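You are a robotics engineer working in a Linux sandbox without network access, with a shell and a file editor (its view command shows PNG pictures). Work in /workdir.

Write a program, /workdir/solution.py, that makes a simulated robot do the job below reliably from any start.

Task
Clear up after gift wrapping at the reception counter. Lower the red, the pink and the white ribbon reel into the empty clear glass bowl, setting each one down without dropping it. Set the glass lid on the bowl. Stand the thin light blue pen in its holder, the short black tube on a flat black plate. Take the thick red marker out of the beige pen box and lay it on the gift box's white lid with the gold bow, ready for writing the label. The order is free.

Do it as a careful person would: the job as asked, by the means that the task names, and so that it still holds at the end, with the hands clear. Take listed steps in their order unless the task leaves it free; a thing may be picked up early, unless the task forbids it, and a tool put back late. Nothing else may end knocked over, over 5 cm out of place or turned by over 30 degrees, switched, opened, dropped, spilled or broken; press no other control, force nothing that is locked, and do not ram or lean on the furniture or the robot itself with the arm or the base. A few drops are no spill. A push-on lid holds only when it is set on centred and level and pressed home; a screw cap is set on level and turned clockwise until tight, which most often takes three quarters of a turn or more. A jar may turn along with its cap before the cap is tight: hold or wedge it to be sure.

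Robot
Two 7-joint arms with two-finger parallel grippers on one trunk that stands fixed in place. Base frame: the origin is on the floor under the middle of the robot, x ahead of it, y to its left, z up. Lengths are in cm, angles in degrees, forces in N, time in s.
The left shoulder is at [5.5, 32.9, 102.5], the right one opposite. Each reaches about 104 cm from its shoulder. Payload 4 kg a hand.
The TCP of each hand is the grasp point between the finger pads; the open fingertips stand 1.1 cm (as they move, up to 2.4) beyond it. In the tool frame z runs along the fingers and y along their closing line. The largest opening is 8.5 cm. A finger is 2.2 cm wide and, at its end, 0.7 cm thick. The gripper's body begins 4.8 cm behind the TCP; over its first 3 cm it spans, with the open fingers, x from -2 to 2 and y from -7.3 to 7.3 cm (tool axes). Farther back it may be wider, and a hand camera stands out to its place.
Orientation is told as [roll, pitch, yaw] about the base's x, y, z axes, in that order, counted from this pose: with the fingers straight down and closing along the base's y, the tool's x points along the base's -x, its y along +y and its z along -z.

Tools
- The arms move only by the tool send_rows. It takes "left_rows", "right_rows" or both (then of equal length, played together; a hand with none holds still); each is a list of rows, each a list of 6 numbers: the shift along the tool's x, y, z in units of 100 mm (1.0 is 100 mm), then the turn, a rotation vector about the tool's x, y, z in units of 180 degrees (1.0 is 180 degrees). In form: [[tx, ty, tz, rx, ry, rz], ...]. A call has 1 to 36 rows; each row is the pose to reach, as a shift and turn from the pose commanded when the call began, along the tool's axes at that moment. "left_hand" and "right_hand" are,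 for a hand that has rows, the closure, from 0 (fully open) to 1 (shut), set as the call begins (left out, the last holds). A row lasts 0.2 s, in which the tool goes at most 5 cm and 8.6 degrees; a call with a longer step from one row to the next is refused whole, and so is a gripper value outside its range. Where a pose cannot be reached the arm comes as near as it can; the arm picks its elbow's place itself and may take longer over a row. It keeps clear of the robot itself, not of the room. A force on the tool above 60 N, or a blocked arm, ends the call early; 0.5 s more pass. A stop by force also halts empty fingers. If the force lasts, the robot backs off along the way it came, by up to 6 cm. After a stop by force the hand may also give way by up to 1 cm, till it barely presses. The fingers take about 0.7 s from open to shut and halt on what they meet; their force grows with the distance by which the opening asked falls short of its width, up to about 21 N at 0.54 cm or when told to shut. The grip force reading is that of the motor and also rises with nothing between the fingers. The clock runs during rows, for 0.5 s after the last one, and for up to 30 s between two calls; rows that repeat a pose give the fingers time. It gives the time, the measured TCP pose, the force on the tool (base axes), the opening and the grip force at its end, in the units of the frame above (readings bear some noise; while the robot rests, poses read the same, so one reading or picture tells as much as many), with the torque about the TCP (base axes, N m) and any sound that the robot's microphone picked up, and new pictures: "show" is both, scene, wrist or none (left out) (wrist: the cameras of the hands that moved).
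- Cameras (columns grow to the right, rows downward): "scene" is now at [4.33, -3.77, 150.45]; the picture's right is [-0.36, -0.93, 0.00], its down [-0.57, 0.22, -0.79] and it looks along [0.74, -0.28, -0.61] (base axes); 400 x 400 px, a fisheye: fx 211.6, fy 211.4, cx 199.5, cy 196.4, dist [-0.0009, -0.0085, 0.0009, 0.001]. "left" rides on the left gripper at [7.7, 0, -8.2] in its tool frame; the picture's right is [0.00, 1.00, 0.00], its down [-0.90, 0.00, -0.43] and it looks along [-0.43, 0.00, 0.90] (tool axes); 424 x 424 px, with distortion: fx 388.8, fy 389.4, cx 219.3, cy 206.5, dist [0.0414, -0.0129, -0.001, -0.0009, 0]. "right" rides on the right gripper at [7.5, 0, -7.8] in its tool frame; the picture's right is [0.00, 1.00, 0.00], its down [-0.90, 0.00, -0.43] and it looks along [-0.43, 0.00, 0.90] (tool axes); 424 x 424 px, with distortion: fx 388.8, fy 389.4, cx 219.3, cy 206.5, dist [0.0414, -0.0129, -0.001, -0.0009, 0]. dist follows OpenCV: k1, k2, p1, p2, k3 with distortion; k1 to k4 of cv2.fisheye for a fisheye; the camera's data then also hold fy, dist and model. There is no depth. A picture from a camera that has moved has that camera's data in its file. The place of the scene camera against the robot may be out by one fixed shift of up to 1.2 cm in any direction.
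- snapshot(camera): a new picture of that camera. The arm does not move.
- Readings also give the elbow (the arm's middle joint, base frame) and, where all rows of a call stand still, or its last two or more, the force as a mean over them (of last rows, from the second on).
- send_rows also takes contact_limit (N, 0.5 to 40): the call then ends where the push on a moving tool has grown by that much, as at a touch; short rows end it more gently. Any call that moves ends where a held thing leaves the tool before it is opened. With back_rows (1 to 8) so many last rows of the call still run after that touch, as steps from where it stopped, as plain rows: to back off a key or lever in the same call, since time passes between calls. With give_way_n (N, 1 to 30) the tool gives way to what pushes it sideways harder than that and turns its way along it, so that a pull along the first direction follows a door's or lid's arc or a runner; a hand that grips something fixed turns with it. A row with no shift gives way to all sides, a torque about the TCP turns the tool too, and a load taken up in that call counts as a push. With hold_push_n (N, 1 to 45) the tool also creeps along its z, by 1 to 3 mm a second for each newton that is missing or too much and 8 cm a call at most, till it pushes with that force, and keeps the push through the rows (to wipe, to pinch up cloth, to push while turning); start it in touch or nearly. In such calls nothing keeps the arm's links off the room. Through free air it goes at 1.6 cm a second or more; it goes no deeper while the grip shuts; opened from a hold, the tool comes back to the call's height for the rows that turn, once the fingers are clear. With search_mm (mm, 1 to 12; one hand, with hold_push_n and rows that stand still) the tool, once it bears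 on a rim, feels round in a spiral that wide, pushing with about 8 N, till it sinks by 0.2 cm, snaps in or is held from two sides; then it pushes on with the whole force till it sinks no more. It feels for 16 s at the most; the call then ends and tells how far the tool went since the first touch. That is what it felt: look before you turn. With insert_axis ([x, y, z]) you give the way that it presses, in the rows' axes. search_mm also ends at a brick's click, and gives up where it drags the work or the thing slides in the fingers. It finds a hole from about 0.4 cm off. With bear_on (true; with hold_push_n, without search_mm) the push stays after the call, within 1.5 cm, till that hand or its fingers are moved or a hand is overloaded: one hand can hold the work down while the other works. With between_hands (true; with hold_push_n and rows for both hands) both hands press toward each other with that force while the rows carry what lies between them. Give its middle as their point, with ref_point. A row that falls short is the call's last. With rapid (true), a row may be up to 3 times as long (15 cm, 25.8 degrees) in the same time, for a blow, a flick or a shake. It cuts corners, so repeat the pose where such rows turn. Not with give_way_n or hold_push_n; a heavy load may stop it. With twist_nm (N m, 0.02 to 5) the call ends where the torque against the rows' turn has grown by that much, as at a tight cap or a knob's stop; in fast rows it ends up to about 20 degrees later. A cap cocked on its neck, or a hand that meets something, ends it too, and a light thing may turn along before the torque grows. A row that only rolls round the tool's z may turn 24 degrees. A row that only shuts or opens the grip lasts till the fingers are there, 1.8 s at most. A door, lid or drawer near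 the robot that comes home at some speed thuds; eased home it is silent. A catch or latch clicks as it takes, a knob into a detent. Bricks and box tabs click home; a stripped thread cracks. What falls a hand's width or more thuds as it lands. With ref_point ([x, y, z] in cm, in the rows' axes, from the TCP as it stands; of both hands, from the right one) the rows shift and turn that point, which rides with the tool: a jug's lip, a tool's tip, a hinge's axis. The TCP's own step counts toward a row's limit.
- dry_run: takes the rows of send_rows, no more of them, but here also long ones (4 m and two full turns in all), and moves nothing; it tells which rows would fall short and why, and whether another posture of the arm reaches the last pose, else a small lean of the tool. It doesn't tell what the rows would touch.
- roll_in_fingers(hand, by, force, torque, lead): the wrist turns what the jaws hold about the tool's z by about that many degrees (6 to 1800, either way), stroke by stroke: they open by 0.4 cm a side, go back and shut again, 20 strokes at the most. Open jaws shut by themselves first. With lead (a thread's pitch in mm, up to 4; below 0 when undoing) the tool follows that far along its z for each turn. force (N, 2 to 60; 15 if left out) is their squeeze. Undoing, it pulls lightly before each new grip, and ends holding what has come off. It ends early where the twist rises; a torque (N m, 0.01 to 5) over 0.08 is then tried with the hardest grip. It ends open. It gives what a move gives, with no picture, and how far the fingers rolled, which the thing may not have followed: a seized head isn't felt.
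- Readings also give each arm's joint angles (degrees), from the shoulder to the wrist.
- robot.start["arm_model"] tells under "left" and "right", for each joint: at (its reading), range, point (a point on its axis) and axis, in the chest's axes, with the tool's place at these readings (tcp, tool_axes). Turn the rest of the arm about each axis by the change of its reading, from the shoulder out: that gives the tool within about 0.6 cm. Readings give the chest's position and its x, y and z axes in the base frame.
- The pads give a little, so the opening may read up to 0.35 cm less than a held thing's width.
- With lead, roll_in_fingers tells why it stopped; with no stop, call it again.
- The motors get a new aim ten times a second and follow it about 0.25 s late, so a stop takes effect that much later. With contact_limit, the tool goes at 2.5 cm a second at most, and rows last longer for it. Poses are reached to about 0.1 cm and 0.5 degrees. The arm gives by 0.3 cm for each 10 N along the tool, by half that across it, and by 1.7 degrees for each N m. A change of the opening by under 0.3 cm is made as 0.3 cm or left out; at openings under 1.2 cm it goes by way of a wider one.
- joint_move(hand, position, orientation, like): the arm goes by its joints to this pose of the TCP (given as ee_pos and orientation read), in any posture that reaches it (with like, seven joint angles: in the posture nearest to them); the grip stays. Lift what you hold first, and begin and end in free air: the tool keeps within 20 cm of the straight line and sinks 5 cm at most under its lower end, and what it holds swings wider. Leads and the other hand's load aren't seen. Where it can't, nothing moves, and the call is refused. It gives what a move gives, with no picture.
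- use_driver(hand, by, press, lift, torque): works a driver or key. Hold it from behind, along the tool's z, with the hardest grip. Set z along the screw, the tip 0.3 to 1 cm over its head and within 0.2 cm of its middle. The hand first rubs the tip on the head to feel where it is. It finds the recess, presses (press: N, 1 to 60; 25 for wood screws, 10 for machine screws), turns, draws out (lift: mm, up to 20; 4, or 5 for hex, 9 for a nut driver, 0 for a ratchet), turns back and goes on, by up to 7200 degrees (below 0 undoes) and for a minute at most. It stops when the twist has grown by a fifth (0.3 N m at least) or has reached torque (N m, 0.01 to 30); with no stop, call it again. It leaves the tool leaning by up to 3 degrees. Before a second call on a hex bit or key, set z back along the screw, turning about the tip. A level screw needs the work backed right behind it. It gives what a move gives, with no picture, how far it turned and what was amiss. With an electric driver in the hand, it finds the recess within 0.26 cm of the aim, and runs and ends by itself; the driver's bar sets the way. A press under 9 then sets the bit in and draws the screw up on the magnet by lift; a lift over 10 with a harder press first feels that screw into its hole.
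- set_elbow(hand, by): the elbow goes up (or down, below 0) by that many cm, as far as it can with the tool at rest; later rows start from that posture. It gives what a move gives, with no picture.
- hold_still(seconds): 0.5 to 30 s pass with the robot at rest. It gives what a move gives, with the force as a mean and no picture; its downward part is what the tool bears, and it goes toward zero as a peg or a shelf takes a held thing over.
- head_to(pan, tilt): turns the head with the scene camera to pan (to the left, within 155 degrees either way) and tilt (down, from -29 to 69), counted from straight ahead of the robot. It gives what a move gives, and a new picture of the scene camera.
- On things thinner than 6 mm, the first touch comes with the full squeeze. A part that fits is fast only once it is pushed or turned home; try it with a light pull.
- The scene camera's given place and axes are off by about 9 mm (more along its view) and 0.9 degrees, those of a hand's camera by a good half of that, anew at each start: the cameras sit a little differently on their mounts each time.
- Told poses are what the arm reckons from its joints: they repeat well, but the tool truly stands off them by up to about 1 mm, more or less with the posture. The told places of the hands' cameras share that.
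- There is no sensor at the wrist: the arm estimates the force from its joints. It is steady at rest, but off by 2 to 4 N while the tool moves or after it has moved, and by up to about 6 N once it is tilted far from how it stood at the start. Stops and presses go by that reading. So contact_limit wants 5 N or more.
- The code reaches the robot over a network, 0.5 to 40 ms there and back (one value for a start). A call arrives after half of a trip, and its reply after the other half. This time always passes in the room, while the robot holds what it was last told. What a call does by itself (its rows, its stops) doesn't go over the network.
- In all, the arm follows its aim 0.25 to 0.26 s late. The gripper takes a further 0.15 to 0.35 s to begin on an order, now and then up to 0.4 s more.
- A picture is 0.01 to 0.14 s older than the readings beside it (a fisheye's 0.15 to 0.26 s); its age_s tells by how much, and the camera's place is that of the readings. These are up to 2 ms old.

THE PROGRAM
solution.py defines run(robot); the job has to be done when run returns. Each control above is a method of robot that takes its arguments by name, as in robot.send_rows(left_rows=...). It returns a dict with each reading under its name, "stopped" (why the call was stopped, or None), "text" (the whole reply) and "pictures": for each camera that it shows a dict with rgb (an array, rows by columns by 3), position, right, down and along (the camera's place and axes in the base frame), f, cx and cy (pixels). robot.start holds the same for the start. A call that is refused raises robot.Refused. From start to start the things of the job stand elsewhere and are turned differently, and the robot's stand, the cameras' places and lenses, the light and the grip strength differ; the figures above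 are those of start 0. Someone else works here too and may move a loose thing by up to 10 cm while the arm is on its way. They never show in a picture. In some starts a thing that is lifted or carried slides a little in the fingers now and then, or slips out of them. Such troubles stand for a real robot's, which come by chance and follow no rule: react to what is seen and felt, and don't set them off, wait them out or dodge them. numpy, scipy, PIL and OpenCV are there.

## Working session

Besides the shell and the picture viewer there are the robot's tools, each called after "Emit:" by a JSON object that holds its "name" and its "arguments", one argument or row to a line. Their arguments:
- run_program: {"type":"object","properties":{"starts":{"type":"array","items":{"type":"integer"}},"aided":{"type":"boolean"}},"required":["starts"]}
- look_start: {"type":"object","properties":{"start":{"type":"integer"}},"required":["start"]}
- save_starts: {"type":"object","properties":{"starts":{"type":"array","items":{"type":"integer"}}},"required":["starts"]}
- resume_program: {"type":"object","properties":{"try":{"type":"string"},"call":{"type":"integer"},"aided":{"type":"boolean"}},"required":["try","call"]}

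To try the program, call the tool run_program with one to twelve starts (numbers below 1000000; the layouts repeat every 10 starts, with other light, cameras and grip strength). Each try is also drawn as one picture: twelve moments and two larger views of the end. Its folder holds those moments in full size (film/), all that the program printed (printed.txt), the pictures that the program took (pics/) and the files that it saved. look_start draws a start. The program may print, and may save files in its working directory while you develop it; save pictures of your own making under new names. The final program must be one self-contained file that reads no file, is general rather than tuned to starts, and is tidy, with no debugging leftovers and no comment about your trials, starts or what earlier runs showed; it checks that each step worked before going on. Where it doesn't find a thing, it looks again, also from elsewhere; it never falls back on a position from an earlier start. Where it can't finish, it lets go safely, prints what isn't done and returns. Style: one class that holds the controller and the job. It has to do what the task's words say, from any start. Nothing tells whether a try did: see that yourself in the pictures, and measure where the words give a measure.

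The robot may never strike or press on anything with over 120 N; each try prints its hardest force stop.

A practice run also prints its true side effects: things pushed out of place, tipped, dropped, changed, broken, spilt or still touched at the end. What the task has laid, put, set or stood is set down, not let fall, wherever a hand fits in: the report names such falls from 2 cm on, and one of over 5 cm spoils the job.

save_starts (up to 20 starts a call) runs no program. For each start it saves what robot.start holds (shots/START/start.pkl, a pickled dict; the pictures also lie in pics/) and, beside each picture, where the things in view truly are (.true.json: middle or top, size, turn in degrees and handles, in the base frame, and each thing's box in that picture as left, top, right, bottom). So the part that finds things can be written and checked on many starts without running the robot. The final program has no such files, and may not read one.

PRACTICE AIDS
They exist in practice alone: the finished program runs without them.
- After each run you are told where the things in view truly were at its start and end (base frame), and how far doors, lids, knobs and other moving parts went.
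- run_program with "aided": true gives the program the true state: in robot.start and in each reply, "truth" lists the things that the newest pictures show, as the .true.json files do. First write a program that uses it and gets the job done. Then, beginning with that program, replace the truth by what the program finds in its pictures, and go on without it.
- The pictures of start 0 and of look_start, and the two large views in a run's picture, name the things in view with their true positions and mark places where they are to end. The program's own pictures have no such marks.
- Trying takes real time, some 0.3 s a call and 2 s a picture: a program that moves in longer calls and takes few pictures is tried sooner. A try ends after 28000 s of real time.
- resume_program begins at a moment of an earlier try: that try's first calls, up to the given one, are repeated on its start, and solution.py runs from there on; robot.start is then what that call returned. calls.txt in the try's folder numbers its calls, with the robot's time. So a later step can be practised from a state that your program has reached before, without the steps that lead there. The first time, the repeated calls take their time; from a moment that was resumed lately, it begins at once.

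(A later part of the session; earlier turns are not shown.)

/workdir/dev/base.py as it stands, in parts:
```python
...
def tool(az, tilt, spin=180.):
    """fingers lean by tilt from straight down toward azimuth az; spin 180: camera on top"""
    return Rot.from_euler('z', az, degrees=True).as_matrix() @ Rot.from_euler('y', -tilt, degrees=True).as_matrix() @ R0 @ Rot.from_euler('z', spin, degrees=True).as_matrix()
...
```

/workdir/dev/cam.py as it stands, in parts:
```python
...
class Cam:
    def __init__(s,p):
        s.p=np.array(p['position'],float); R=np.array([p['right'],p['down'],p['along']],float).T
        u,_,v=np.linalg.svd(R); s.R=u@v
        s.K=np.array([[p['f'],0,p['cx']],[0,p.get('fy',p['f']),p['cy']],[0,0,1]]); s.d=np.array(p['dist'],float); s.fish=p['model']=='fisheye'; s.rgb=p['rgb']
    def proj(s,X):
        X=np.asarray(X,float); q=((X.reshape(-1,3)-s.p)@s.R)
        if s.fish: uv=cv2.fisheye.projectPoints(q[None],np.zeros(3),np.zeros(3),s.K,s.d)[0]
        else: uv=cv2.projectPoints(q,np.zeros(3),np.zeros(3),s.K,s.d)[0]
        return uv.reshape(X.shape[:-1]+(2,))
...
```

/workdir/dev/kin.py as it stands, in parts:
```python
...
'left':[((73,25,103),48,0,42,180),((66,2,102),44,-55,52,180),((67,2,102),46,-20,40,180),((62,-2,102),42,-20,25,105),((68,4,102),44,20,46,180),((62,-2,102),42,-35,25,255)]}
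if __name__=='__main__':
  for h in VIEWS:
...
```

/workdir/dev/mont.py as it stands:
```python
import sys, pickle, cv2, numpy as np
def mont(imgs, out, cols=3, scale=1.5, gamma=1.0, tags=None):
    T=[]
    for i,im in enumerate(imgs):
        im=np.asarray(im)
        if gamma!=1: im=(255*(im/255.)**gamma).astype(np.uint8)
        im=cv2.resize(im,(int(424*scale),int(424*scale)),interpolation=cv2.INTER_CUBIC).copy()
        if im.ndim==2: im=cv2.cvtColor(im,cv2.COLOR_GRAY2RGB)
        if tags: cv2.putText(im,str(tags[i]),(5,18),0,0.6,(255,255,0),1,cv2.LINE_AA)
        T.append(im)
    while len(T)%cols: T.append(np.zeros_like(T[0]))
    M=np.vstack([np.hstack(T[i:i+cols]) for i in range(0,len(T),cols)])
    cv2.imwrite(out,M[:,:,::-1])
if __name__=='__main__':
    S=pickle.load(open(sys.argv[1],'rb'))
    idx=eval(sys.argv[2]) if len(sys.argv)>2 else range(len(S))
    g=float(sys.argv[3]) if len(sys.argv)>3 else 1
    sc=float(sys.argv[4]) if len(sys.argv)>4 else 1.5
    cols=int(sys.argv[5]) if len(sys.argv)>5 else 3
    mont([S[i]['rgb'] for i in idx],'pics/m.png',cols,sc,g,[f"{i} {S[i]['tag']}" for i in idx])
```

View /workdir/pics/m.png

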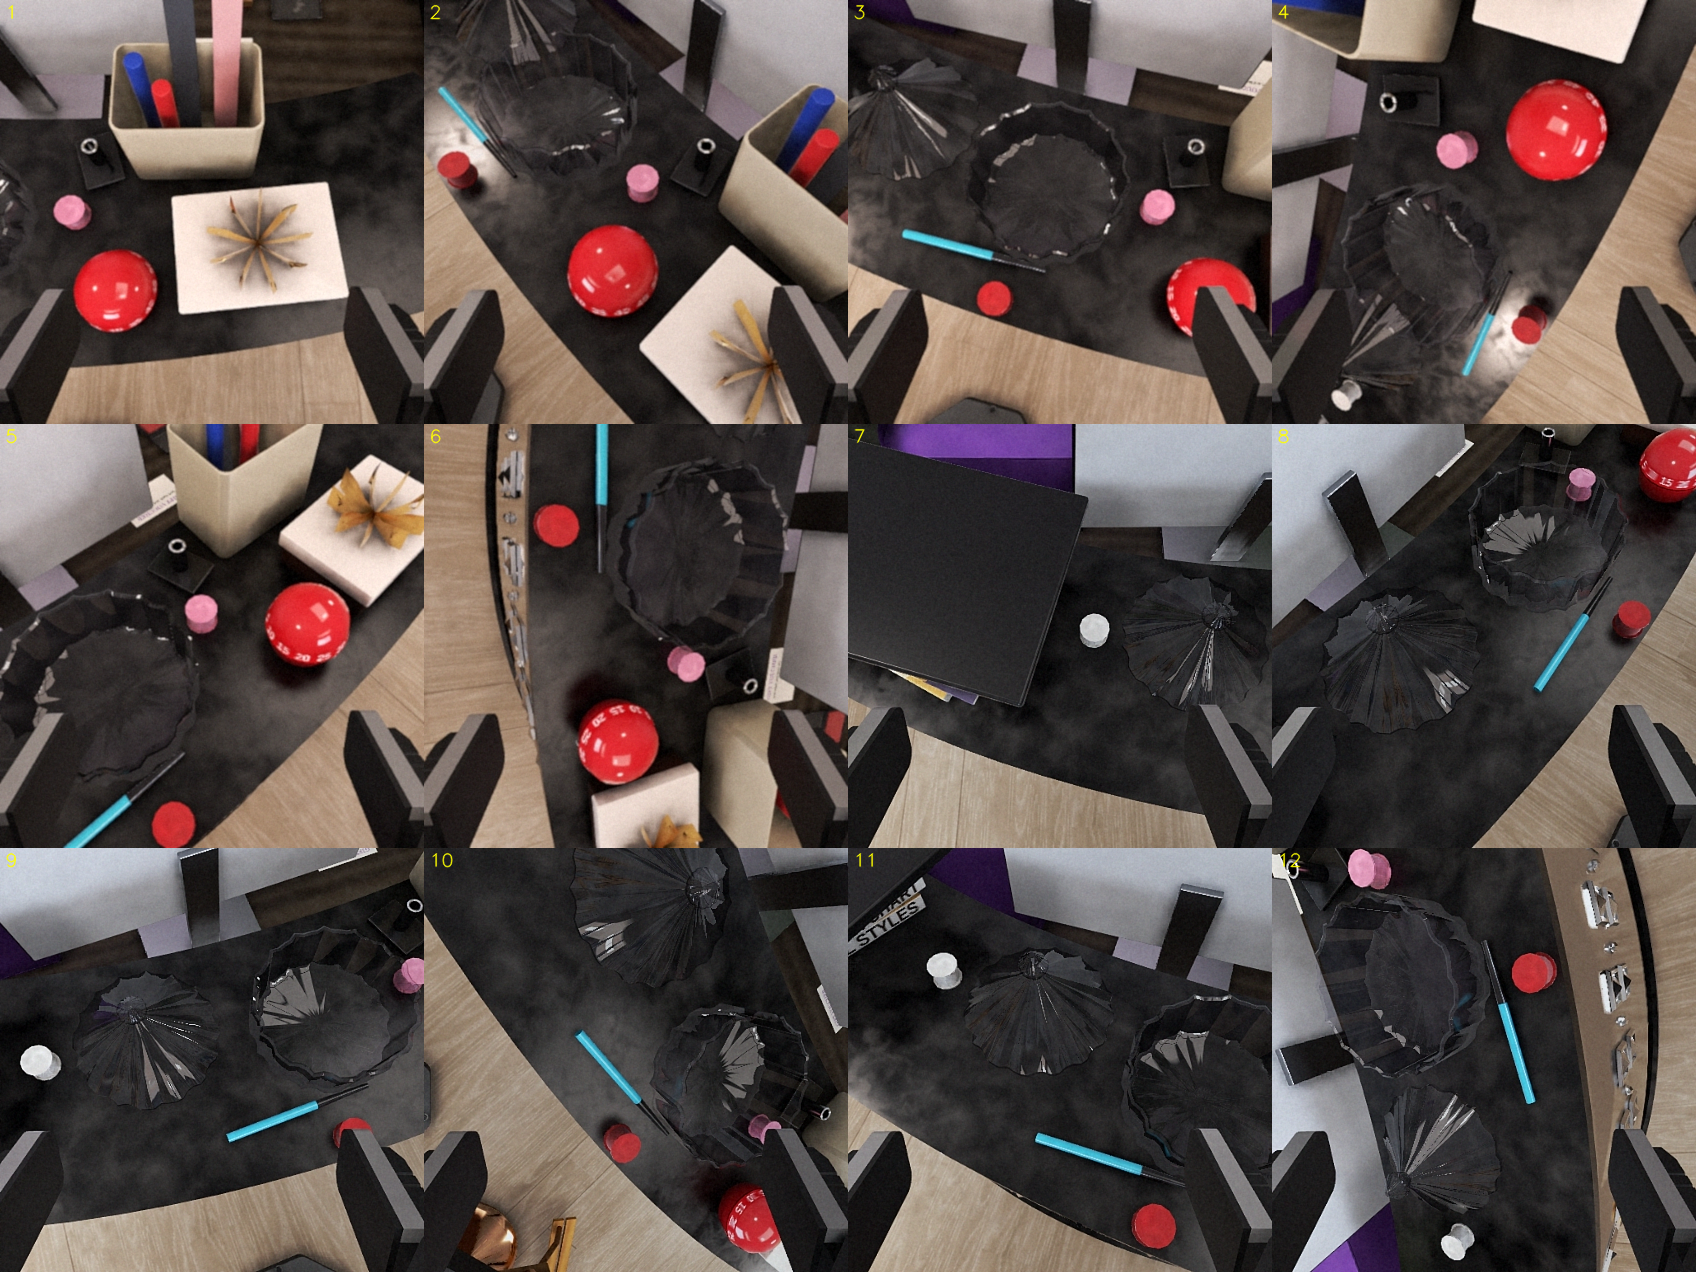

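```bash
cd /workdir/dev; cat > data.py <<'E'
import pickle,glob,numpy as np,json
def load(n):
    S=pickle.load(open(glob.glob(f'/workdir/runs/*_start{n}/sv.pkl')[-1],'rb'))
    T={}
    for s in S:
        for t in s['truth'] or []: T.setdefault(t['name'],{})[tuple(t.get('centre',t.get('top')))]=t
    r=json.load(open(f'/workdir/shots/{n%10}/pics/000_scene.true.json'))['things']
    r=[np.array(t['centre']) for t in r if t['name']=='ribbon spool']
    one=lambda k:list(T[k].values())[0]
    G={'red':r[0],'pink':r[1],'white':r[2]}
    for k,nm in dict(bowl='crystal bowl',lid='crystal lid',pen='desk pen',holder='penstand',gift='gift box lid',timer='red ball timer').items():
        t=one(nm); G[k]=np.array(t.get('centre',t.get('top'))); G[k+'_yaw']=t['yaw']
    o=G['timer']-[59,-31.2,102]
    G['marker']=o+[75.5,-37.3,108.6]; G['blue']=o+[78,-34.8,108.9]; G['box']=o+[78,-39.3,106.7]; G['folder']=o+[79,40.5,110.2]
    return S,G
ALL=[20,21,22,23,24,25,26,27,28,29,15,17]
E
cat > m4.py <<'E'
from cam import *; from data import *
rows=[]
for n in ALL:
    S,G=load(n); row=[]
    for i,k,dz,dy in((3,'red',1.3,0),(8,'red',1.3,0),(3,'pink',1.3,0),(8,'pink',1.3,0),(7,'white',1.3,0),(9,'white',1.3,0),(3,'pen',0,0),(1,'holder',3.6,0),(3,'holder',3.6,0),(5,'holder',3.6,0),(1,'marker',7,0),(2,'marker',7,0),(1,'gift',0,5),(1,'timer',2,0),(7,'lid',3,0),(3,'lid',3,0)):
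        c=Cam(S[i]); uv=c.proj(G[k]+[0,dy,dz]); row.append(cv2.resize(cv2.getRectSubPix(c.rgb,(70,70),tuple(uv)),(105,105),interpolation=cv2.INTER_CUBIC))
    rows.append(np.hstack(row))
cv2.imwrite('../pics/m.png',np.vstack(rows)[:,:,::-1])
E
python3 m4.py
```

```text
(no output)
```

View /workdir/pics/m.png

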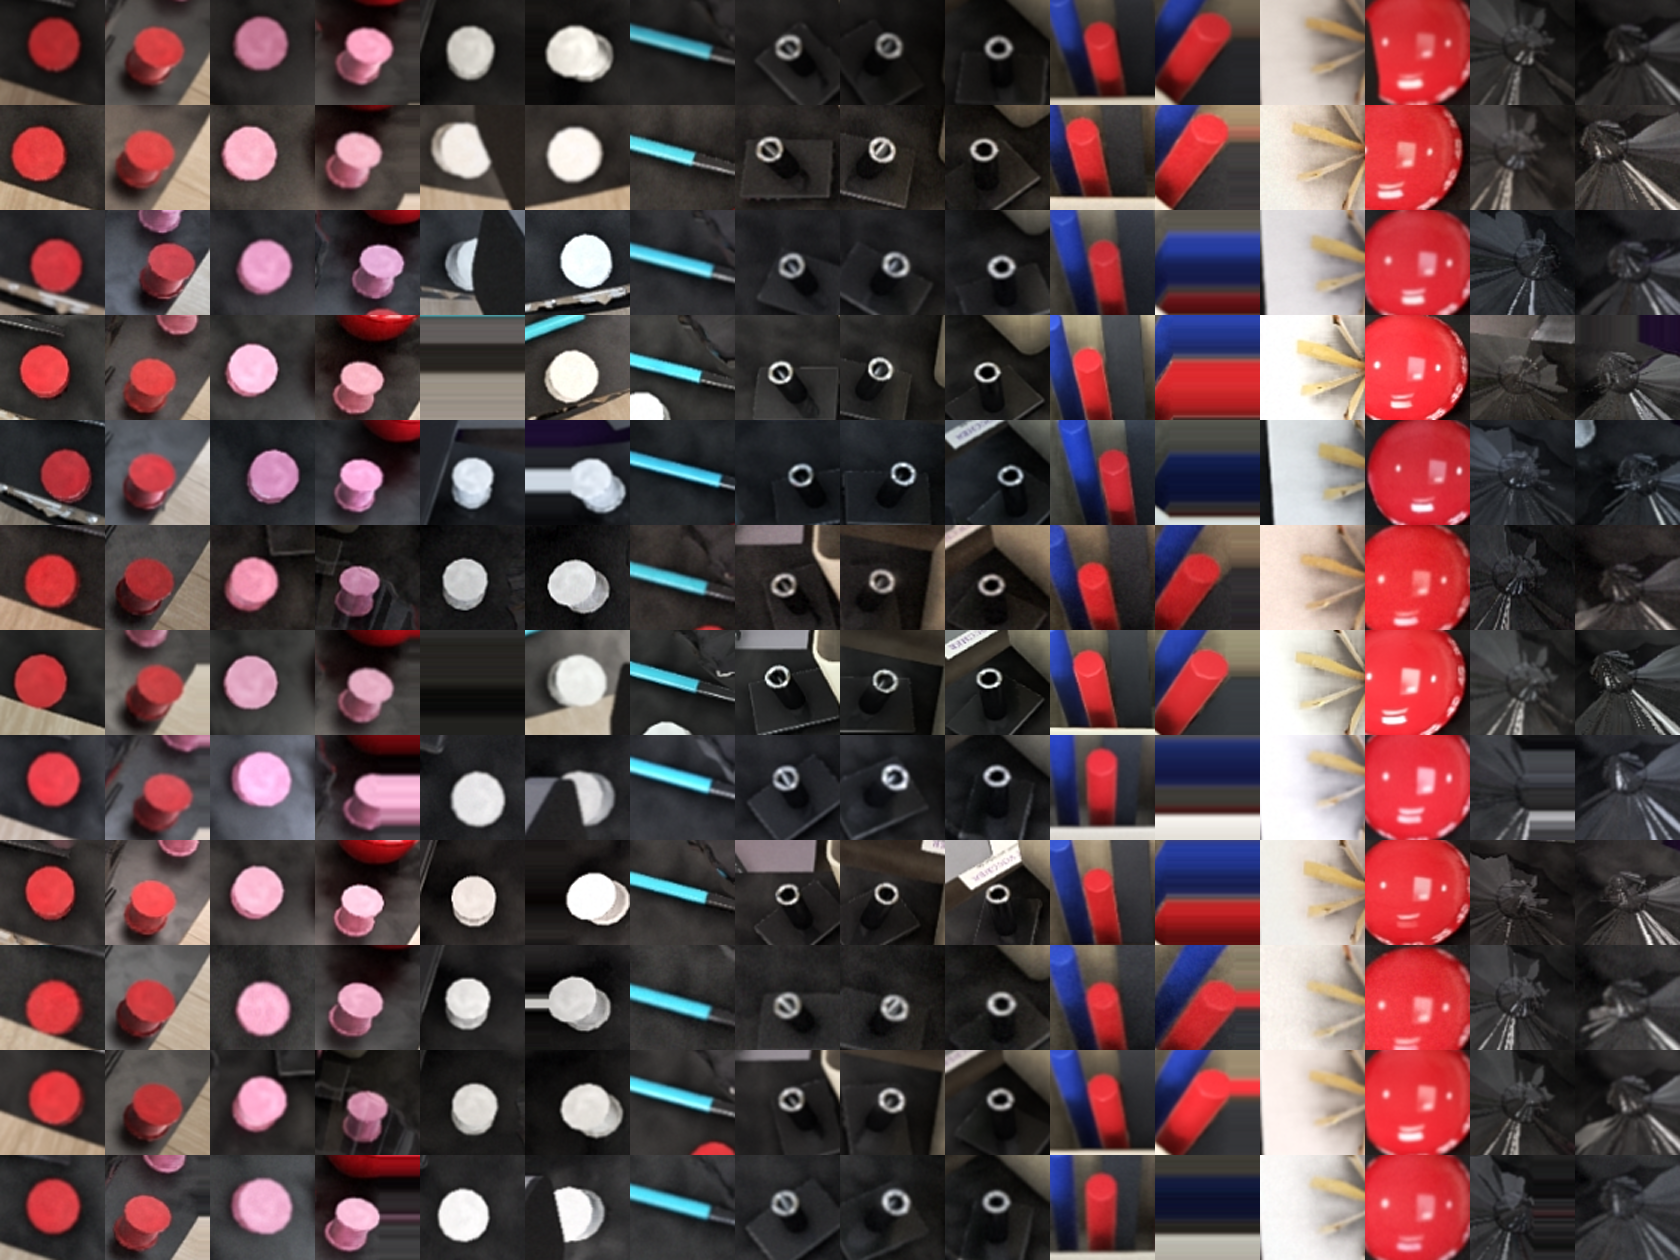

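```bash
cd /workdir; cat > parts/a_head.py <<'E'
"""Clear up after gift wrapping: reels into the glass bowl, lid on, pen into its holder,
marker onto the gift box.

Lengths are in cm and angles in degrees. A pose is a pair (position, rotation matrix) in the
base frame. The hand cameras are calibrated on the things they see, the things are kept as
simple solids, and every grasp and path is checked against these solids and the arms' reach.
"""
from itertools import product
from types import SimpleNamespace as Item

import cv2
import numpy as np
from scipy.optimize import least_squares
from scipy.spatial.transform import Rotation

UP = np.array([0.0, 0.0, 1.0])
HANDS = ("right", "left")
REELS = ("red reel", "pink reel", "white reel")
FINGERS_DOWN = np.diag([-1.0, 1.0, -1.0])
CAMERA_AHEAD = np.diag([1.0, -1.0, -1.0])
FULL_OPENING = 8.5
USUAL_COUNTER_HEIGHT = 100.0


def unit(v):
    return v / np.linalg.norm(v, axis=-1, keepdims=True)


def turn(axis, degrees):
    return Rotation.from_rotvec(np.asarray(axis, float) * degrees, degrees=True).as_matrix()


def heading(azimuth):
    return np.array([np.cos(np.radians(azimuth)), np.sin(np.radians(azimuth)), 0.0])


def azimuth_of(v):
    return np.degrees(np.arctan2(v[1], v[0]))


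def angle_between(a, b):
    return np.degrees(np.arctan2(np.linalg.norm(np.cross(a, b)), np.dot(a, b)))


def turn_between(a, b):
    return np.degrees(Rotation.from_matrix(a.T @ b).magnitude())


def wrapped(degrees):
    return (degrees + 180.0) % 360.0 - 180.0


def shortest_turn(a, b):
    """The smallest rotation that takes direction a to direction b."""
    axis = np.cross(a, b)
    return turn(unit(axis), angle_between(a, b)) if np.linalg.norm(axis) > 1e-9 else np.eye(3)


def tool_axes(azimuth, tilt, spin=0.0):
    """Fingers tilted from straight down toward azimuth; at spin 0 the camera is on top."""
    return turn(UP, azimuth) @ turn([0, 1, 0], -tilt) @ CAMERA_AHEAD @ turn(UP, spin)


def lying_axes(azimuth):
    """Axes of a round thing that lies with its own z toward azimuth."""
    return turn(UP, azimuth) @ turn([0, 1, 0], 90)


def compose(a, b):
    return a[0] + a[1] @ b[0], a[1] @ b[1]


def inverse(pose):
    return -pose[1].T @ pose[0], pose[1].T


def shifted(pose, by):
    return pose[0] + by, pose[1]


def circle(radius, z, n=36):
    a = np.linspace(0, 2 * np.pi, n, endpoint=False)
    return np.c_[radius * np.cos(a), radius * np.sin(a), np.full(n, float(z))]


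def rectangle(length, width, z, rounding=0.0):
    ring = circle(1.0, 0, 16) @ turn(UP, 11.25).T
    return np.sign(ring) * [length / 2 - rounding, width / 2 - rounding, 0] + rounding * ring + z * UP


# Sizes. A thing's own z is its axis; the pen's points away from its tip.
REEL_RADIUS, REEL_HEIGHT = 1.8, 2.6
PEN_RADIUS, PEN_LENGTH, PEN_BARREL = 0.5, 17.5, 11.2
MARKER_RADIUS, MARKER_LENGTH = 0.9, 16.5
BOWL_RADIUS, BOWL_HEIGHT, BOWL_FLOOR = 8.7, 7.5, 0.8
LID_RADIUS, LID_CONE, KNOB_HEIGHT, KNOB_RADIUS = 8.7, 7.0, 8.2, 1.7
RING_RADIUS, HOLDER_HEIGHT, HOLDER_DEPTH = 1.0, 4.8, 3.6
GIFT_SIZE, BOW_RADIUS, BOW_HEIGHT = (17.8, 12.8, 5.3), 5.4, 2.7
PEN_BOX_SIZE = (15.0, 10.0, 13.5)
FOLDER_SIZE = (24.0, 31.0, 11.0)
TIMER_RADIUS = 4.3

# For each opaque thing: its colour, the height of its origin above the counter when at rest,
# and points whose convex hull is its outline in a picture.
REEL_POINTS = np.r_[circle(REEL_RADIUS, REEL_HEIGHT / 2), circle(REEL_RADIUS, -REEL_HEIGHT / 2)]
MARKER_POINTS = np.r_[circle(MARKER_RADIUS, MARKER_LENGTH / 2), circle(MARKER_RADIUS, -MARKER_LENGTH / 2)]
LOOKS = {
    "red reel": Item(colour="red", rest=REEL_HEIGHT / 2, points=REEL_POINTS),
    "pink reel": Item(colour="pink", rest=REEL_HEIGHT / 2, points=REEL_POINTS),
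    "white reel": Item(colour="white", rest=REEL_HEIGHT / 2, points=REEL_POINTS),
    "pen": Item(colour="cyan", rest=PEN_RADIUS, points=np.r_[
        circle(PEN_RADIUS, PEN_LENGTH / 2), circle(PEN_RADIUS, PEN_LENGTH / 2 - PEN_BARREL)]),
    "marker": Item(colour="red", rest=MARKER_LENGTH / 2 + 0.4, points=MARKER_POINTS),
    "blue marker": Item(colour="blue", rest=MARKER_LENGTH / 2 + 0.9, points=MARKER_POINTS),
    "timer": Item(colour="red", rest=4.0, points=np.vstack([
        circle(TIMER_RADIUS * np.cos(a), TIMER_RADIUS * np.sin(a), 48) for a in np.linspace(-1.2, 1.5, 28)])),
    "holder": Item(colour="bright", rest=HOLDER_HEIGHT, points=circle(RING_RADIUS, -0.1, 20)),
    "gift box": Item(colour="white", rest=GIFT_SIZE[2], points=np.r_[
        rectangle(*GIFT_SIZE[:2], 0, 0.2), rectangle(*GIFT_SIZE[:2], -1.9, 0.2)]),
    "pen box": Item(colour="bright", rest=PEN_BOX_SIZE[2], points=np.r_[
        rectangle(*PEN_BOX_SIZE[:2], 0, 1.0), rectangle(*PEN_BOX_SIZE[:2], -PEN_BOX_SIZE[2], 1.0)]),
}
# The mix of red, green and blue in which each colour stands out from its ground.
CONTRAST = {"red": (1.0, -0.8, -0.2), "pink": (0.7, -0.7, 0.6), "white": (0.1, 0.3, 0.6),
            "cyan": (-0.6, 0.6, 0.6), "blue": (-0.5, -0.5, 1.0), "bright": (0.3, 0.4, 0.3)}


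def colour_masks(rgb):
    r, g, b = np.moveaxis(cv2.GaussianBlur(rgb, (0, 0), 0.8), 2, 0)
    low, high = np.minimum(np.minimum(r, g), b), np.maximum(np.maximum(r, g), b)
    return {"red": (r > 75) & (r > 2.0 * g) & (r > 1.8 * b),
            "pink": (r > 90) & (r - g > 0.11 * r + 6) & (b - g > 0.25 * (r - g) - 4) & (g > 0.42 * r) & (r > 0.9 * b),
            "white": (low > 115) & (high - low < 0.19 * high),
            "cyan": (g > 80) & (g - r > 0.2 * g) & (b - r > 0.2 * b) & (g > 0.72 * b) & (b > 0.85 * g),
            "blue": (b > 45) & (b > 1.6 * g) & (b > 2.0 * r),
            "bright": high > 70}


def sample(image, pixels):
    """Bilinear values of an image at an array of pixel positions."""
    pixels = np.asarray(pixels, np.float32)
    grid = pixels.reshape(-1, pixels.shape[-2], 2) if pixels.ndim > 2 else pixels[None]
    values = cv2.remap(image, grid, None, cv2.INTER_LINEAR)
    return values.reshape(pixels.shape[:-1] + image.shape[2:])


def lens(camera_points, optics):
    """Pixels of points given in a camera's axes; optics is fx, fy, cx, cy, k1, k2, p1, p2."""
    fx, fy, cx, cy, k1, k2, p1, p2 = np.moveaxis(optics, -1, 0)
    depth = np.maximum(camera_points[..., 2], 0.5)
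    x, y = np.clip(camera_points[..., 0] / depth, -1.2, 1.2), np.clip(camera_points[..., 1] / depth, -1.2, 1.2)
    r2 = x * x + y * y
    k = 1 + k1 * r2 + k2 * r2 * r2
    return np.stack([fx * (x * k + 2 * p1 * x * y + p2 * (r2 + 2 * x * x)) + cx,
                     fy * (y * k + p1 * (r2 + 2 * y * y) + 2 * p2 * x * y) + cy], -1)


def fingertip(opening):
    """How far the fingertips stand beyond the TCP; they advance as they close."""
    return np.sqrt(5.65 ** 2 - (opening / 2 - 0.5) ** 2) - 3.15


E
cat > parts/c_vision.py <<'E'
    # ---------------------------------------------------------------- pictures

    def make_view(self, hand, picture, pose, opening):
        """A hand camera's picture with its geometry and colour masks."""
        axes = np.array([picture["right"], picture["down"], picture["along"]], float).T
        rgb = np.asarray(picture["rgb"], np.float32)
        optics = np.r_[picture["f"], picture["fy"], picture["cx"], picture["cy"], picture["dist"][:4]]
        view = Item(hand=hand, rgb=rgb, optics=optics, tool=pose, opening=opening, masks=colour_masks(rgb),
                    told=(np.array(picture["position"], float), Rotation.from_matrix(axes).as_matrix()))
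        self.aim_view(view)
        return view

    def aim_view(self, view):
        """Apply the camera's calibration, and mark the pixels that the fingers leave free."""
        mount = self.mount[view.hand]
        view.eye, view.axes = compose(view.told, (mount[:3], turn(mount[3:], 1)))
        free = np.full(view.rgb.shape[:2], 255, np.uint8)
        tip, half = fingertip(view.opening), view.opening / 2
        for side in (-1, 1):
            for y, z in (((0, 0.9), (0, -3.8)), ((0, 1.6), (-1.2, -3.8)), ((0, 3.2), (-3.6, -5.5))):
                corners = np.array([[x, side * (half + b), tip + c] for x, b, c in product((-1.2, 1.2), y, z)])
                pixels = self.project(view, view.tool[0] + corners @ view.tool[1].T)
                cv2.fillConvexPoly(free, cv2.convexHull(pixels.astype(np.int32)), 0)
        width = 7 if self.calibrated else 41
        free = cv2.erode(free, cv2.getStructuringElement(cv2.MORPH_ELLIPSE, (width, width)))
        free[:2], free[-2:], free[:, :2], free[:, -2:] = 0, 0, 0, 0
        view.free = (free > 0).astype(np.float32)

    @staticmethod
    def project(view, points):
        return lens((points - view.eye) @ view.axes, view.optics)

    @staticmethod
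    def rays(view, pixels):
        fx, fy, cx, cy = view.optics[:4]
        matrix = np.array([[fx, 0, cx], [0, fy, cy], [0, 0, 1]])
        flat = cv2.undistortPoints(np.array(pixels, float).reshape(-1, 1, 2), matrix, view.optics[4:])[:, 0]
        return unit(np.c_[flat, np.ones(len(flat))] @ view.axes.T).reshape(np.shape(pixels)[:-1] + (3,))

    def at_height(self, view, pixels, z):
        rays = self.rays(view, pixels)
        return view.eye + rays * ((z - view.eye[2]) / np.minimum(rays[..., 2:], -0.05))

    def blobs(self, view, colour, height):
        """Patches of a colour, measured in cm as if they lay at this height above the counter."""
        mask = cv2.morphologyEx(view.masks[colour].astype(np.uint8), cv2.MORPH_OPEN, np.ones((3, 3), np.uint8))
        inner = cv2.erode(view.free, np.ones((3, 3), np.uint8))
        found = []
        for contour in cv2.findContours(mask, cv2.RETR_EXTERNAL, cv2.CHAIN_APPROX_NONE)[0]:
            area = cv2.contourArea(contour)
            if area < 60:
                continue
            hull = cv2.convexHull(contour)
            moments = cv2.moments(hull)
            pixel = np.array([moments["m10"], moments["m01"]]) / moments["m00"]
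            point = self.at_height(view, pixel, self.counter + height)
            scale = (point - view.eye) @ view.axes[:, 2] / view.optics[0]
            _, sides, slant = cv2.minAreaRect(hull)
            along = heading(slant + 90 * (sides[1] > sides[0]))[:2]
            found.append(Item(view=view, pixel=pixel, point=point, contour=contour[:, 0].astype(float), along=along,
                              length=(max(sides) + 1) * scale, width=(min(sides) + 1) * scale,
                              solidity=area / moments["m00"], cut=inner[contour[:, 0, 1], contour[:, 0, 0]].min() == 0))
        return found

    @staticmethod
    def agreeing(sightings, within):
        """The largest group of sightings, one to a view, that point at the same place."""
        best, best_rank = [], (0, 0)
        for seed in sightings:
            group = {}
            for other in sorted(sightings, key=lambda s: -np.linalg.norm(s.point - seed.point)):
                if np.linalg.norm(other.point - seed.point) < within:
                    group[id(other.view)] = other
            rank = (len(group), -np.std([s.point for s in group.values()], axis=0).sum())
            if rank > best_rank:
                best, best_rank = list(group.values()), rank
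        return best

    def reel_sightings(self, views, name, height=REEL_HEIGHT / 2):
        return [b for view in views for b in self.blobs(view, LOOKS[name].colour, height)
                if not b.cut and 2.3 < b.width < 4.6 and 3.1 < b.length < 5.3 and b.solidity > 0.85]

    def timer_sightings(self, views):
        return [b for view in views for b in self.blobs(view, "red", LOOKS["timer"].rest)
                if not b.cut and 7.6 < b.width and b.length < 10.5 and b.solidity > 0.85]

    def barrel_sightings(self, views):
        return [b for view in views for b in self.blobs(view, "cyan", PEN_RADIUS)
                if not b.cut and 0.6 < b.width < 1.7 and 6.0 < b.length < PEN_BARREL + 2.5]

    # ---------------------------------------------------------------- outlines

    def outline(self, view, name, pose):
        """Points of a thing's outline (in its own axes), their pixels and outward normals."""
        points = LOOKS[name].points
        pixels = self.project(view, pose[0] + points @ pose[1].T)
        hull = cv2.convexHull(pixels.astype(np.float32), returnPoints=False)[:, 0]
        own, normals = [np.zeros((0, 3))], [np.zeros((0, 2))]
        for a, b in zip(hull, np.roll(hull, -1)):
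            side = pixels[b] - pixels[a]
            length = np.linalg.norm(side)
            if length < 0.5 or (name in REELS and points[a, 2] != points[b, 2]):
                continue
            count = int(np.clip(length / 5, 1, 30))
            own.append(points[a] + np.outer((np.arange(count) + 0.5) / count, points[b] - points[a]))
            normals.append(np.tile([side[1] / length, -side[0] / length], (count, 1)))
        own = np.vstack(own)
        return own, self.project(view, pose[0] + own @ pose[1].T), np.vstack(normals)

    def edges(self, view, name, pose, reach):
        """Where the picture shows a thing's outline, up to reach pixels from where pose puts it."""
        own, pixels, normals = self.outline(view, name, pose)
        steps = np.arange(-reach - 1.5, reach + 1.6, 0.5)
        lines = pixels[:, None] + normals[:, None] * steps[:, None]
        seen = sample(view.free, lines[:, len(steps) // 2 - 4:len(steps) // 2 + 5]).min(1) > 0.99 if len(own) else []
        if np.sum(seen) < 3:
            return None
        own, pixels, normals, lines = own[seen], pixels[seen], normals[seen], lines[seen]
        colour = LOOKS[name].colour
        profile = sample(view.rgb, lines) @ np.float32(CONTRAST[colour])
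        inside = sample(view.masks[colour].astype(np.float32), lines - 2 * normals[:, None])
        fall = np.zeros_like(profile)
        fall[:, 2:-2] = profile[:, :-4] + profile[:, 1:-3] - profile[:, 3:-1] - profile[:, 4:]
        rows = np.arange(len(own))
        best = np.argmax((fall * (inside > 0.5) * sample(view.free, lines))[:, 3:-3], axis=1) + 3
        before, peak, after = fall[rows, best - 1], fall[rows, best], fall[rows, best + 1]
        good = (peak > 30) & (peak >= before) & (peak >= after) & (inside[rows, best] > 0.5)
        offset = steps[best] + 0.25 * (before - after) / np.minimum(before + after - 2 * peak, -1e-6)
        return Item(view=view, name=name, own=own[good], normals=normals[good], offsets=offset[good],
                    pixels=(pixels + normals * offset[:, None])[good], tried=len(own))

    def adjust(self, marks, poses, slack, calibrate=False):
        """Poses that fit the marks best. slack[name] is how far a thing may shift and turn
        (base axes); with calibrate the cameras' mounts and the counter's height are fitted too."""
        names = list(poses)
        scale = np.concatenate([slack[n] for n in names] + [np.r_[[0.5] * 3, [0.8] * 3] * calibrate] * 2 + [[2.0 * calibrate]])
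        free = np.flatnonzero(scale)
        counts = [len(m.own) for m in marks]
        thing = np.repeat([names.index(m.name) for m in marks], counts)
        hand = np.repeat([HANDS.index(m.view.hand) for m in marks], counts)
        eye, axes, optics = (np.repeat(values, counts, axis=0) for values in zip(
            *[(*m.view.told, m.view.optics) for m in marks]))
        weight = np.repeat([min(1.0, np.sqrt(12 / max(n, 1))) for n in counts], counts)
        arms = np.vstack([m.own @ poses[m.name][1].T for m in marks])
        pixels, normals = np.vstack([m.pixels for m in marks]), np.vstack([m.normals for m in marks])
        origins, mounts = np.array([poses[n][0] for n in names]), np.array([self.mount[h] for h in HANDS])

        def unpack(x):
            change = np.zeros(len(scale))
            change[free] = x * scale[free]
            moves, rise = change[:-1].reshape(-1, 6), change[-1]
            turns = Rotation.from_rotvec(moves[:-2, 3:], degrees=True).as_matrix()
            return origins + moves[:-2, :3] + rise * UP, turns, mounts + moves[-2:], rise

        def misses(x):
            places, turns, mount, _ = unpack(x)
            world = places[thing] + np.einsum("nij,nj->ni", turns[thing], arms)
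            seen = np.einsum("ni,nij->nj", world - eye, axes) - mount[hand, :3]
            seen = np.einsum("ni,nij->nj", seen, Rotation.from_rotvec(mount[:, 3:], degrees=True).as_matrix()[hand])
            return np.sum((lens(seen, optics) - pixels) * normals, axis=1)

        x, trust = np.zeros(len(free)), np.ones(len(arms))
        for spread in (4.0, 1.5, 0.8):
            x = least_squares(lambda x: np.r_[misses(x) * weight * trust, 0.3 * x], x, method="lm", max_nfev=8 * len(x) + 8).x
            trust = 1 / np.sqrt(1 + (misses(x) / spread) ** 2)
        places, turns, mount, rise = unpack(x)
        if calibrate:
            self.mount, self.counter = dict(zip(HANDS, mount)), self.counter + rise
            for view in {id(m.view): m.view for m in marks}.values():
                self.aim_view(view)
        return {n: (places[i], turns[i] @ poses[n][1]) for i, n in enumerate(names)}

    def fit(self, views, name, pose, slack, reaches=(8, 4, 2)):
        """Fit a thing's outline in the views. Gives its pose and the share of the outline found."""
        for reach in reaches:
            marks = [m for m in (self.edges(view, name, pose, reach) for view in views) if m]
            if sum(len(m.own) for m in marks) < 8:
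                return pose, 0.0
            pose = self.adjust(marks, {name: pose}, {name: slack})[name]
        marks = [m for m in (self.edges(view, name, pose, 2) for view in views) if m]
        return pose, sum(np.sum(np.abs(m.offsets) < 1.5) for m in marks) / max(1, sum(m.tried for m in marks))

    def calibrate_roughly(self, views):
        """Fit the cameras' mounts to the middles of the round, brightly coloured things."""
        groups = {name: self.agreeing(self.reel_sightings(views, name), 3.0) for name in REELS}
        groups["timer"] = self.agreeing(self.timer_sightings(views), 3.0)
        groups["pen"] = self.agreeing(self.barrel_sightings(views), 3.0)
        groups = {name: group for name, group in groups.items() if len(group) > 1}
        marks = [Item(view=s.view, name=name, own=np.zeros((2, 3)), pixels=np.tile(s.pixel, (2, 1)), normals=np.eye(2))
                 for name, group in groups.items() for s in group]
        if len(marks) < 8:
            return False
        poses = {name: (np.mean([s.point for s in group], axis=0), np.eye(3)) for name, group in groups.items()}
        self.calibrated = True
        self.adjust(marks, poses, dict.fromkeys(poses, [5, 5, 0.05, 0, 0, 0]), calibrate=True)
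        for view in views:
            self.aim_view(view)
        return True

E
cat > dev/off.py <<'E'
import sys,glob,pickle,numpy as np,time
sys.path.insert(0,'/workdir/dev')
from data import *
from mont import mont
np.set_printoptions(precision=2,suppress=True,linewidth=220)
src=open('/workdir/parts/a_head.py').read()+'class J:\n'+''.join(open(f).read() for f in sorted(glob.glob('/workdir/parts/[b-y]*.py')) if 'b_' not in f or True).replace('class GiftWrapTidier:\n','')
exec(compile(src,'sol','exec'))
def fresh():
    j=J.__new__(J); j.mount={h:np.zeros(6) for h in HANDS}; j.counter=100.; j.calibrated=False; j.things={}; j.held={h:None for h in HANDS}
    return j
def views_of(j,S): return [j.make_view(s['cam'],s,s['pose'],s['opening']) for s in S if s['cam']!='scene']
E
cat > dev/t1.py <<'E'
from off import *
for n in ALL:
    S,G=load(n); j=fresh(); V=views_of(j,S); t=time.time()
    cnt=[len(j.agreeing(j.reel_sightings(V,k),3)) for k in REELS]+[len(j.agreeing(j.timer_sightings(V),3)),len(j.agreeing(j.barrel_sightings(V),3))]
    j.calibrate_roughly(V)
    err=[]
    for k in REELS:
        g=j.agreeing(j.reel_sightings(V,k),1.5); p=np.mean([s.point for s in g],0)
        pose,sc=j.fit(V,k,(p,np.eye(3)),[3,3,0,0,0,0]); err+=list((pose[0]-G[k.split()[0]])[:2])+[sc]
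    g=j.agreeing(j.timer_sightings(V),1.5); p=np.mean([s.point for s in g],0); pose,sc=j.fit(V,'timer',(p,np.eye(3)),[3,3,3,0,0,0])
    print(n,cnt,'%.2f'%j.counter,j.mount['right'],j.mount['left'],np.array(err),pose[0]-G['timer'],'%.2f %.1fs'%(sc,time.time()-t))
E
cd dev; python3 t1.py
```

```text
20 [8, 7, 2, 4, 8] 100.29 [-0.49  0.83 -0.43  0.38  0.59  0.35] [-0.32  0.17  0.95 -0.2   0.68 -0.13] [-0.01  0.06  0.69 -0.05  0.08  0.84 -0.39 -0.49  0.61] [-0.02  0.13  2.1 ] 0.71 0.4s
21 [8, 7, 5, 4, 8] 100.23 [ 0.49  0.38  1.11 -0.22  0.52 -0.12] [ 0.23  0.    0.2  -0.48  0.4   0.26] [ 0.02  0.03  0.9  -0.    0.12  0.71 -0.16 -0.19  0.94] [0.06 0.14 2.  ] 0.71 0.4s
22 [8, 7, 6, 4, 8] 100.18 [-0.16 -0.1   0.19  0.12 -0.24 -0.03] [-0.19  0.34  0.76  0.06 -0.65 -0.87] [-0.    0.13  0.77 -0.04  0.16  0.82 -0.1  -0.13  0.96] [0.06 0.19 1.96] 0.68 0.4s
23 [9, 7, 7, 4, 8] 100.16 [ 0.75  0.09 -0.69  0.39 -0.01  0.4 ] [ 0.21 -0.13 -0.01  0.61 -0.15  0.34] [ 0.01  0.12  0.66 -0.   -0.04  0.68  0.01  0.09  0.89] [ 0.12 -0.01  2.14] 0.67 0.4s
24 [9, 8, 3, 5, 8] 100.11 [-0.72  0.09  0.3   0.18 -0.3   0.13] [ 0.16  0.03 -1.22 -0.01 -0.29  0.61] [-0.05 -0.04  0.71 -0.11  0.05  0.88 -0.17 -0.28  0.93] [0.   0.16 1.92] 0.67 0.4s
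25 [8, 7, 4, 4, 8] 100.25 [ 0.12 -0.26 -0.67  0.03  0.33  0.6 ] [ 0.81  0.07 -0.14  0.3  -0.43  0.54] [-0.01  0.09  0.66 -0.14  0.1   0.76 -0.12 -0.04  0.86] [0.01 0.08 2.14] 0.74 0.4s
26 [8, 7, 2, 4, 8] 100.09 [ 0.56  0.27  0.74  0.04  0.19 -0.39] [-0.52 -0.2  -0.63 -0.25 -0.05 -0.1 ] [ 0.03  0.03  0.88 -0.02  0.07  0.95  0.05 -0.03  0.88] [-0.01  0.08  1.96] 0.68 0.4s
27 [7, 6, 2, 4, 7] 100.19 [ 0.31  0.46  0.71 -0.33 -0.24  0.4 ] [-0.19 -0.6   1.21  0.04 -0.24 -0.2 ] [ 0.11 -0.05  0.7   0.06 -0.03  0.84  0.08 -0.03  0.97] [ 0.03 -0.05  2.03] 0.59 0.4s
28 [9, 7, 2, 4, 8] 100.04 [ 0.15  0.67 -0.04  0.54  0.06 -0.13] [ 0.19  0.05 -1.12  0.44 -0.1  -0.14] [ -0.1   -0.09   0.96  -0.11  -0.02   0.98 -10.62 -46.75   0.15] [-0.05  0.1   1.99] 0.69 0.4s
29 [8, 7, 3, 4, 8] 100.21 [-0.44 -0.32  0.65  0.26  0.56  0.03] [ 0.08 -0.53 -0.15 -0.28  0.4   0.31] [ 0.02 -0.09  0.73 -0.07 -0.06  0.98  0.19 -0.12  0.97] [-0.16  0.05  2.19] 0.66 0.4s
15 [9, 7, 4, 4, 8] 100.13 [ 0.    0.45 -0.19  0.06 -0.06 -0.03] [-0.07 -0.52 -0.53 -0.43 -0.19  0.42] [-0.03 -0.05  0.78 -0.21 -0.03  0.87 -0.07 -0.14  0.97] [-0.09 -0.01  2.07] 0.69 0.4s
17 [8, 6, 2, 4, 7] 100.10 [ 0.16  0.06  1.14 -0.32 -0.17  0.43] [ 0.46 -0.07  0.57  0.58  0.46 -0.03] [ 0.09  0.01  0.89  0.06  0.09  0.89  0.1  -0.32  0.9 ] [0.05 0.06 1.91] 0.62 0.4s
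```

```bash
cd /workdir/dev; cat > truecal.py <<'E'
from off import *
import off
exec(compile(src.replace('[[2.0 * calibrate]]','[[0.0]]').replace('class J:','class JT:'),'sol2','exec'))
def truecal(n):
    S,G=load(n); j=fresh(); j.__class__=JT; V=views_of(j,S); j.calibrate_roughly(V)
    P={k:(G[k.split()[0]],np.eye(3)) for k in REELS}
    P['pen']=(G['pen'],lying_axes(90)); P['timer']=(G['timer']+[0,0,2],np.eye(3)); P['holder']=(G['holder']+[0,0,3.6],np.eye(3))
    P['gift box']=(G['gift']*[1,1,0]+[0,0,105.3],turn(UP,G['gift_yaw'])); P['marker']=(G['marker']+[0,0,.05],np.eye(3)); P['blue marker']=(G['blue']+[0,0,.25],np.eye(3))
    P['pen box']=(G['box']*[1,1,0]+[0,0,113.5],turn(UP,90))
    use=REELS+('pen','holder','marker','blue marker','gift box')
    for reach in (6,3,2):
        M=[m for m in (j.edges(v,k,P[k],reach) for v in V for k in use) if m]
        j.adjust(M,{k:P[k] for k in use},dict.fromkeys(use,[.01,.01,.01,0,0,0]),True)
    return j,V,P,G
if __name__=='__main__':
    out={}; stat={}
    for n in ALL:
        j,V,P,G=truecal(n); out[n]=j.mount; print(n,j.mount['right'],j.mount['left'])
        for k in P:
            for v in V:
                m=j.edges(v,k,P[k],4)
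                if m and len(m.own)>3:
                    d=np.linalg.norm(P[k][0]-v.eye)/389
                    for o,f in zip(m.own,m.offsets): stat.setdefault((k,round(o[2]*(1 if k not in('pen','marker','blue marker') else 0)) if k not in('pen','marker','blue marker') else (int(np.sign(o[2]-3)) if abs(abs(o[2]-(3.15 if k=='pen' else 0))-(5.6 if k=='pen' else 8.25))<.01 else 0)),[]).append(f*d)
        if n==25:
            ims=[]
            for v in V:
                im=cv2.resize(v.rgb.astype(np.uint8),None,fx=2,fy=2,interpolation=cv2.INTER_CUBIC); im[cv2.resize(v.free,None,fx=2,fy=2)==0,2]=120
                for k in P:
                    for q in j.outline(v,k,P[k])[1]: cv2.circle(im,tuple(int(x) for x in q*2+1),1,(0,255,0),-1)
                ims.append(im)
            cv2.imwrite('../pics/m.png',np.hstack([ims[0],ims[1]])[:,:,::-1])
    pickle.dump(out,open('mounts.pkl','wb'))
    for k in sorted(stat): print(k,len(stat[k]),'%.2f'%np.median(stat[k]),np.percentile(stat[k],[20,80]))
E
python3 truecal.py
```

```text
20 [-0.24  0.45 -0.58 -0.09  0.26  0.21] [-0.   -0.27  0.57 -0.73  0.19  0.07]
21 [ 0.46  0.38  0.79 -0.16  0.57 -0.04] [ 0.12 -0.21  0.06 -0.69  0.52  0.64]
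22 [-0.13 -0.21  0.01  0.02 -0.27  0.  ] [-0.11  0.03  0.32 -0.24 -0.81 -0.78]
23 [ 0.81 -0.05 -0.5   0.23 -0.14  0.38] [-0.28 -0.7  -0.77 -0.08  0.45 -0.04]
24 [-0.49 -0.01 -0.25  0.04 -0.56  0.18] [ 0.11  0.09 -1.35  0.04 -0.28  0.5 ]
25 [ 0.27 -0.31 -0.83  0.01  0.16  0.61] [ 0.8  -0.02 -0.28  0.25 -0.4   0.44]
26 [ 0.61  0.14  0.42 -0.08  0.13 -0.5 ] [-0.4  -0.17 -0.9  -0.22 -0.23 -0.16]
27 [ 0.24  0.46  0.4  -0.27 -0.17  0.12] [-0.23 -0.35  0.88  0.31 -0.22 -0.04]
28 [ 0.21  0.63 -0.47  0.55 -0.02  0.04] [ 0.13 -0.57 -1.37 -0.28 -0.13 -0.04]
29 [-0.35 -0.31  0.29  0.35  0.48 -0.21] [ 0.11 -0.46 -0.09 -0.25  0.37  0.24]
15 [ 0.04  0.34 -0.39 -0.02 -0.12 -0.11] [-0.06 -0.41 -0.74 -0.28 -0.2   0.33]
17 [ 0.07  0.12  0.67 -0.17 -0.06  0.19] [ 0.72 -0.2   0.2   0.45  0.05 -0.03]
('blue marker', 0) 357 -0.02 [-0.09  0.05]
('blue marker', 1) 261 -0.14 [-0.24 -0.07]
('gift box', -2) 1436 0.05 [-0.01  0.13]
('gift box', -1) 57 0.01 [-0.07  0.08]
('gift box', 0) 1906 0.02 [-0.07  0.08]
('holder', 0) 1998 -0.01 [-0.08  0.07]
('marker', 0) 328 -0.00 [-0.07  0.08]
('marker', 1) 297 -0.10 [-0.2  -0.04]
('pen', -1) 1028 -0.28 [-0.37 -0.2 ]
('pen', 0) 4063 0.00 [-0.06  0.07]
('pen', 1) 1239 -0.00 [-0.17  0.07]
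('pen box', -14) 663 -0.15 [-0.24 -0.08]
('pen box', -13) 62 -0.05 [-0.11  0.01]
('pen box', -12) 90 -0.02 [-0.07  0.04]
('pen box', -11) 71 -0.01 [-0.06  0.05]
('pen box', -10) 111 -0.01 [-0.08  0.05]
('pen box', -9) 97 -0.02 [-0.08  0.05]
('pen box', -8) 106 -0.01 [-0.07  0.06]
('pen box', -7) 105 -0.02 [-0.09  0.07]
('pen box', -6) 106 -0.01 [-0.08  0.06]
('pen box', -5) 84 -0.02 [-0.09  0.05]
('pen box', -4) 83 -0.01 [-0.07  0.06]
('pen box', -3) 61 -0.02 [-0.07  0.06]
('pen box', -2) 63 -0.03 [-0.08  0.06]
('pen box', -1) 47 -0.03 [-0.08  0.05]
('pen box', 0) 774 -0.01 [-0.08  0.09]
('pink reel', -1) 1540 -0.00 [-0.07  0.07]
('pink reel', 1) 1784 0.01 [-0.06  0.05]
('red reel', -1) 1542 -0.03 [-0.09  0.03]
('red reel', 1) 2096 -0.01 [-0.07  0.05]
('timer', -3) 112 0.22 [0.15 0.27]
('timer', -2) 386 0.03 [-0.24  0.16]
('timer', -1) 570 -0.09 [-0.18 -0.01]
('timer', 0) 1055 -0.00 [-0.17  0.09]
('timer', 1) 1080 0.01 [-0.07  0.08]
('timer', 2) 803 0.12 [0.01 0.19]
('timer', 3) 376 0.08 [0.   0.18]
('timer', 4) 45 0.19 [-0.11  0.28]
('white reel', -1) 1208 -0.01 [-0.1   0.06]
('white reel', 1) 1210 0.01 [-0.05  0.08]
```

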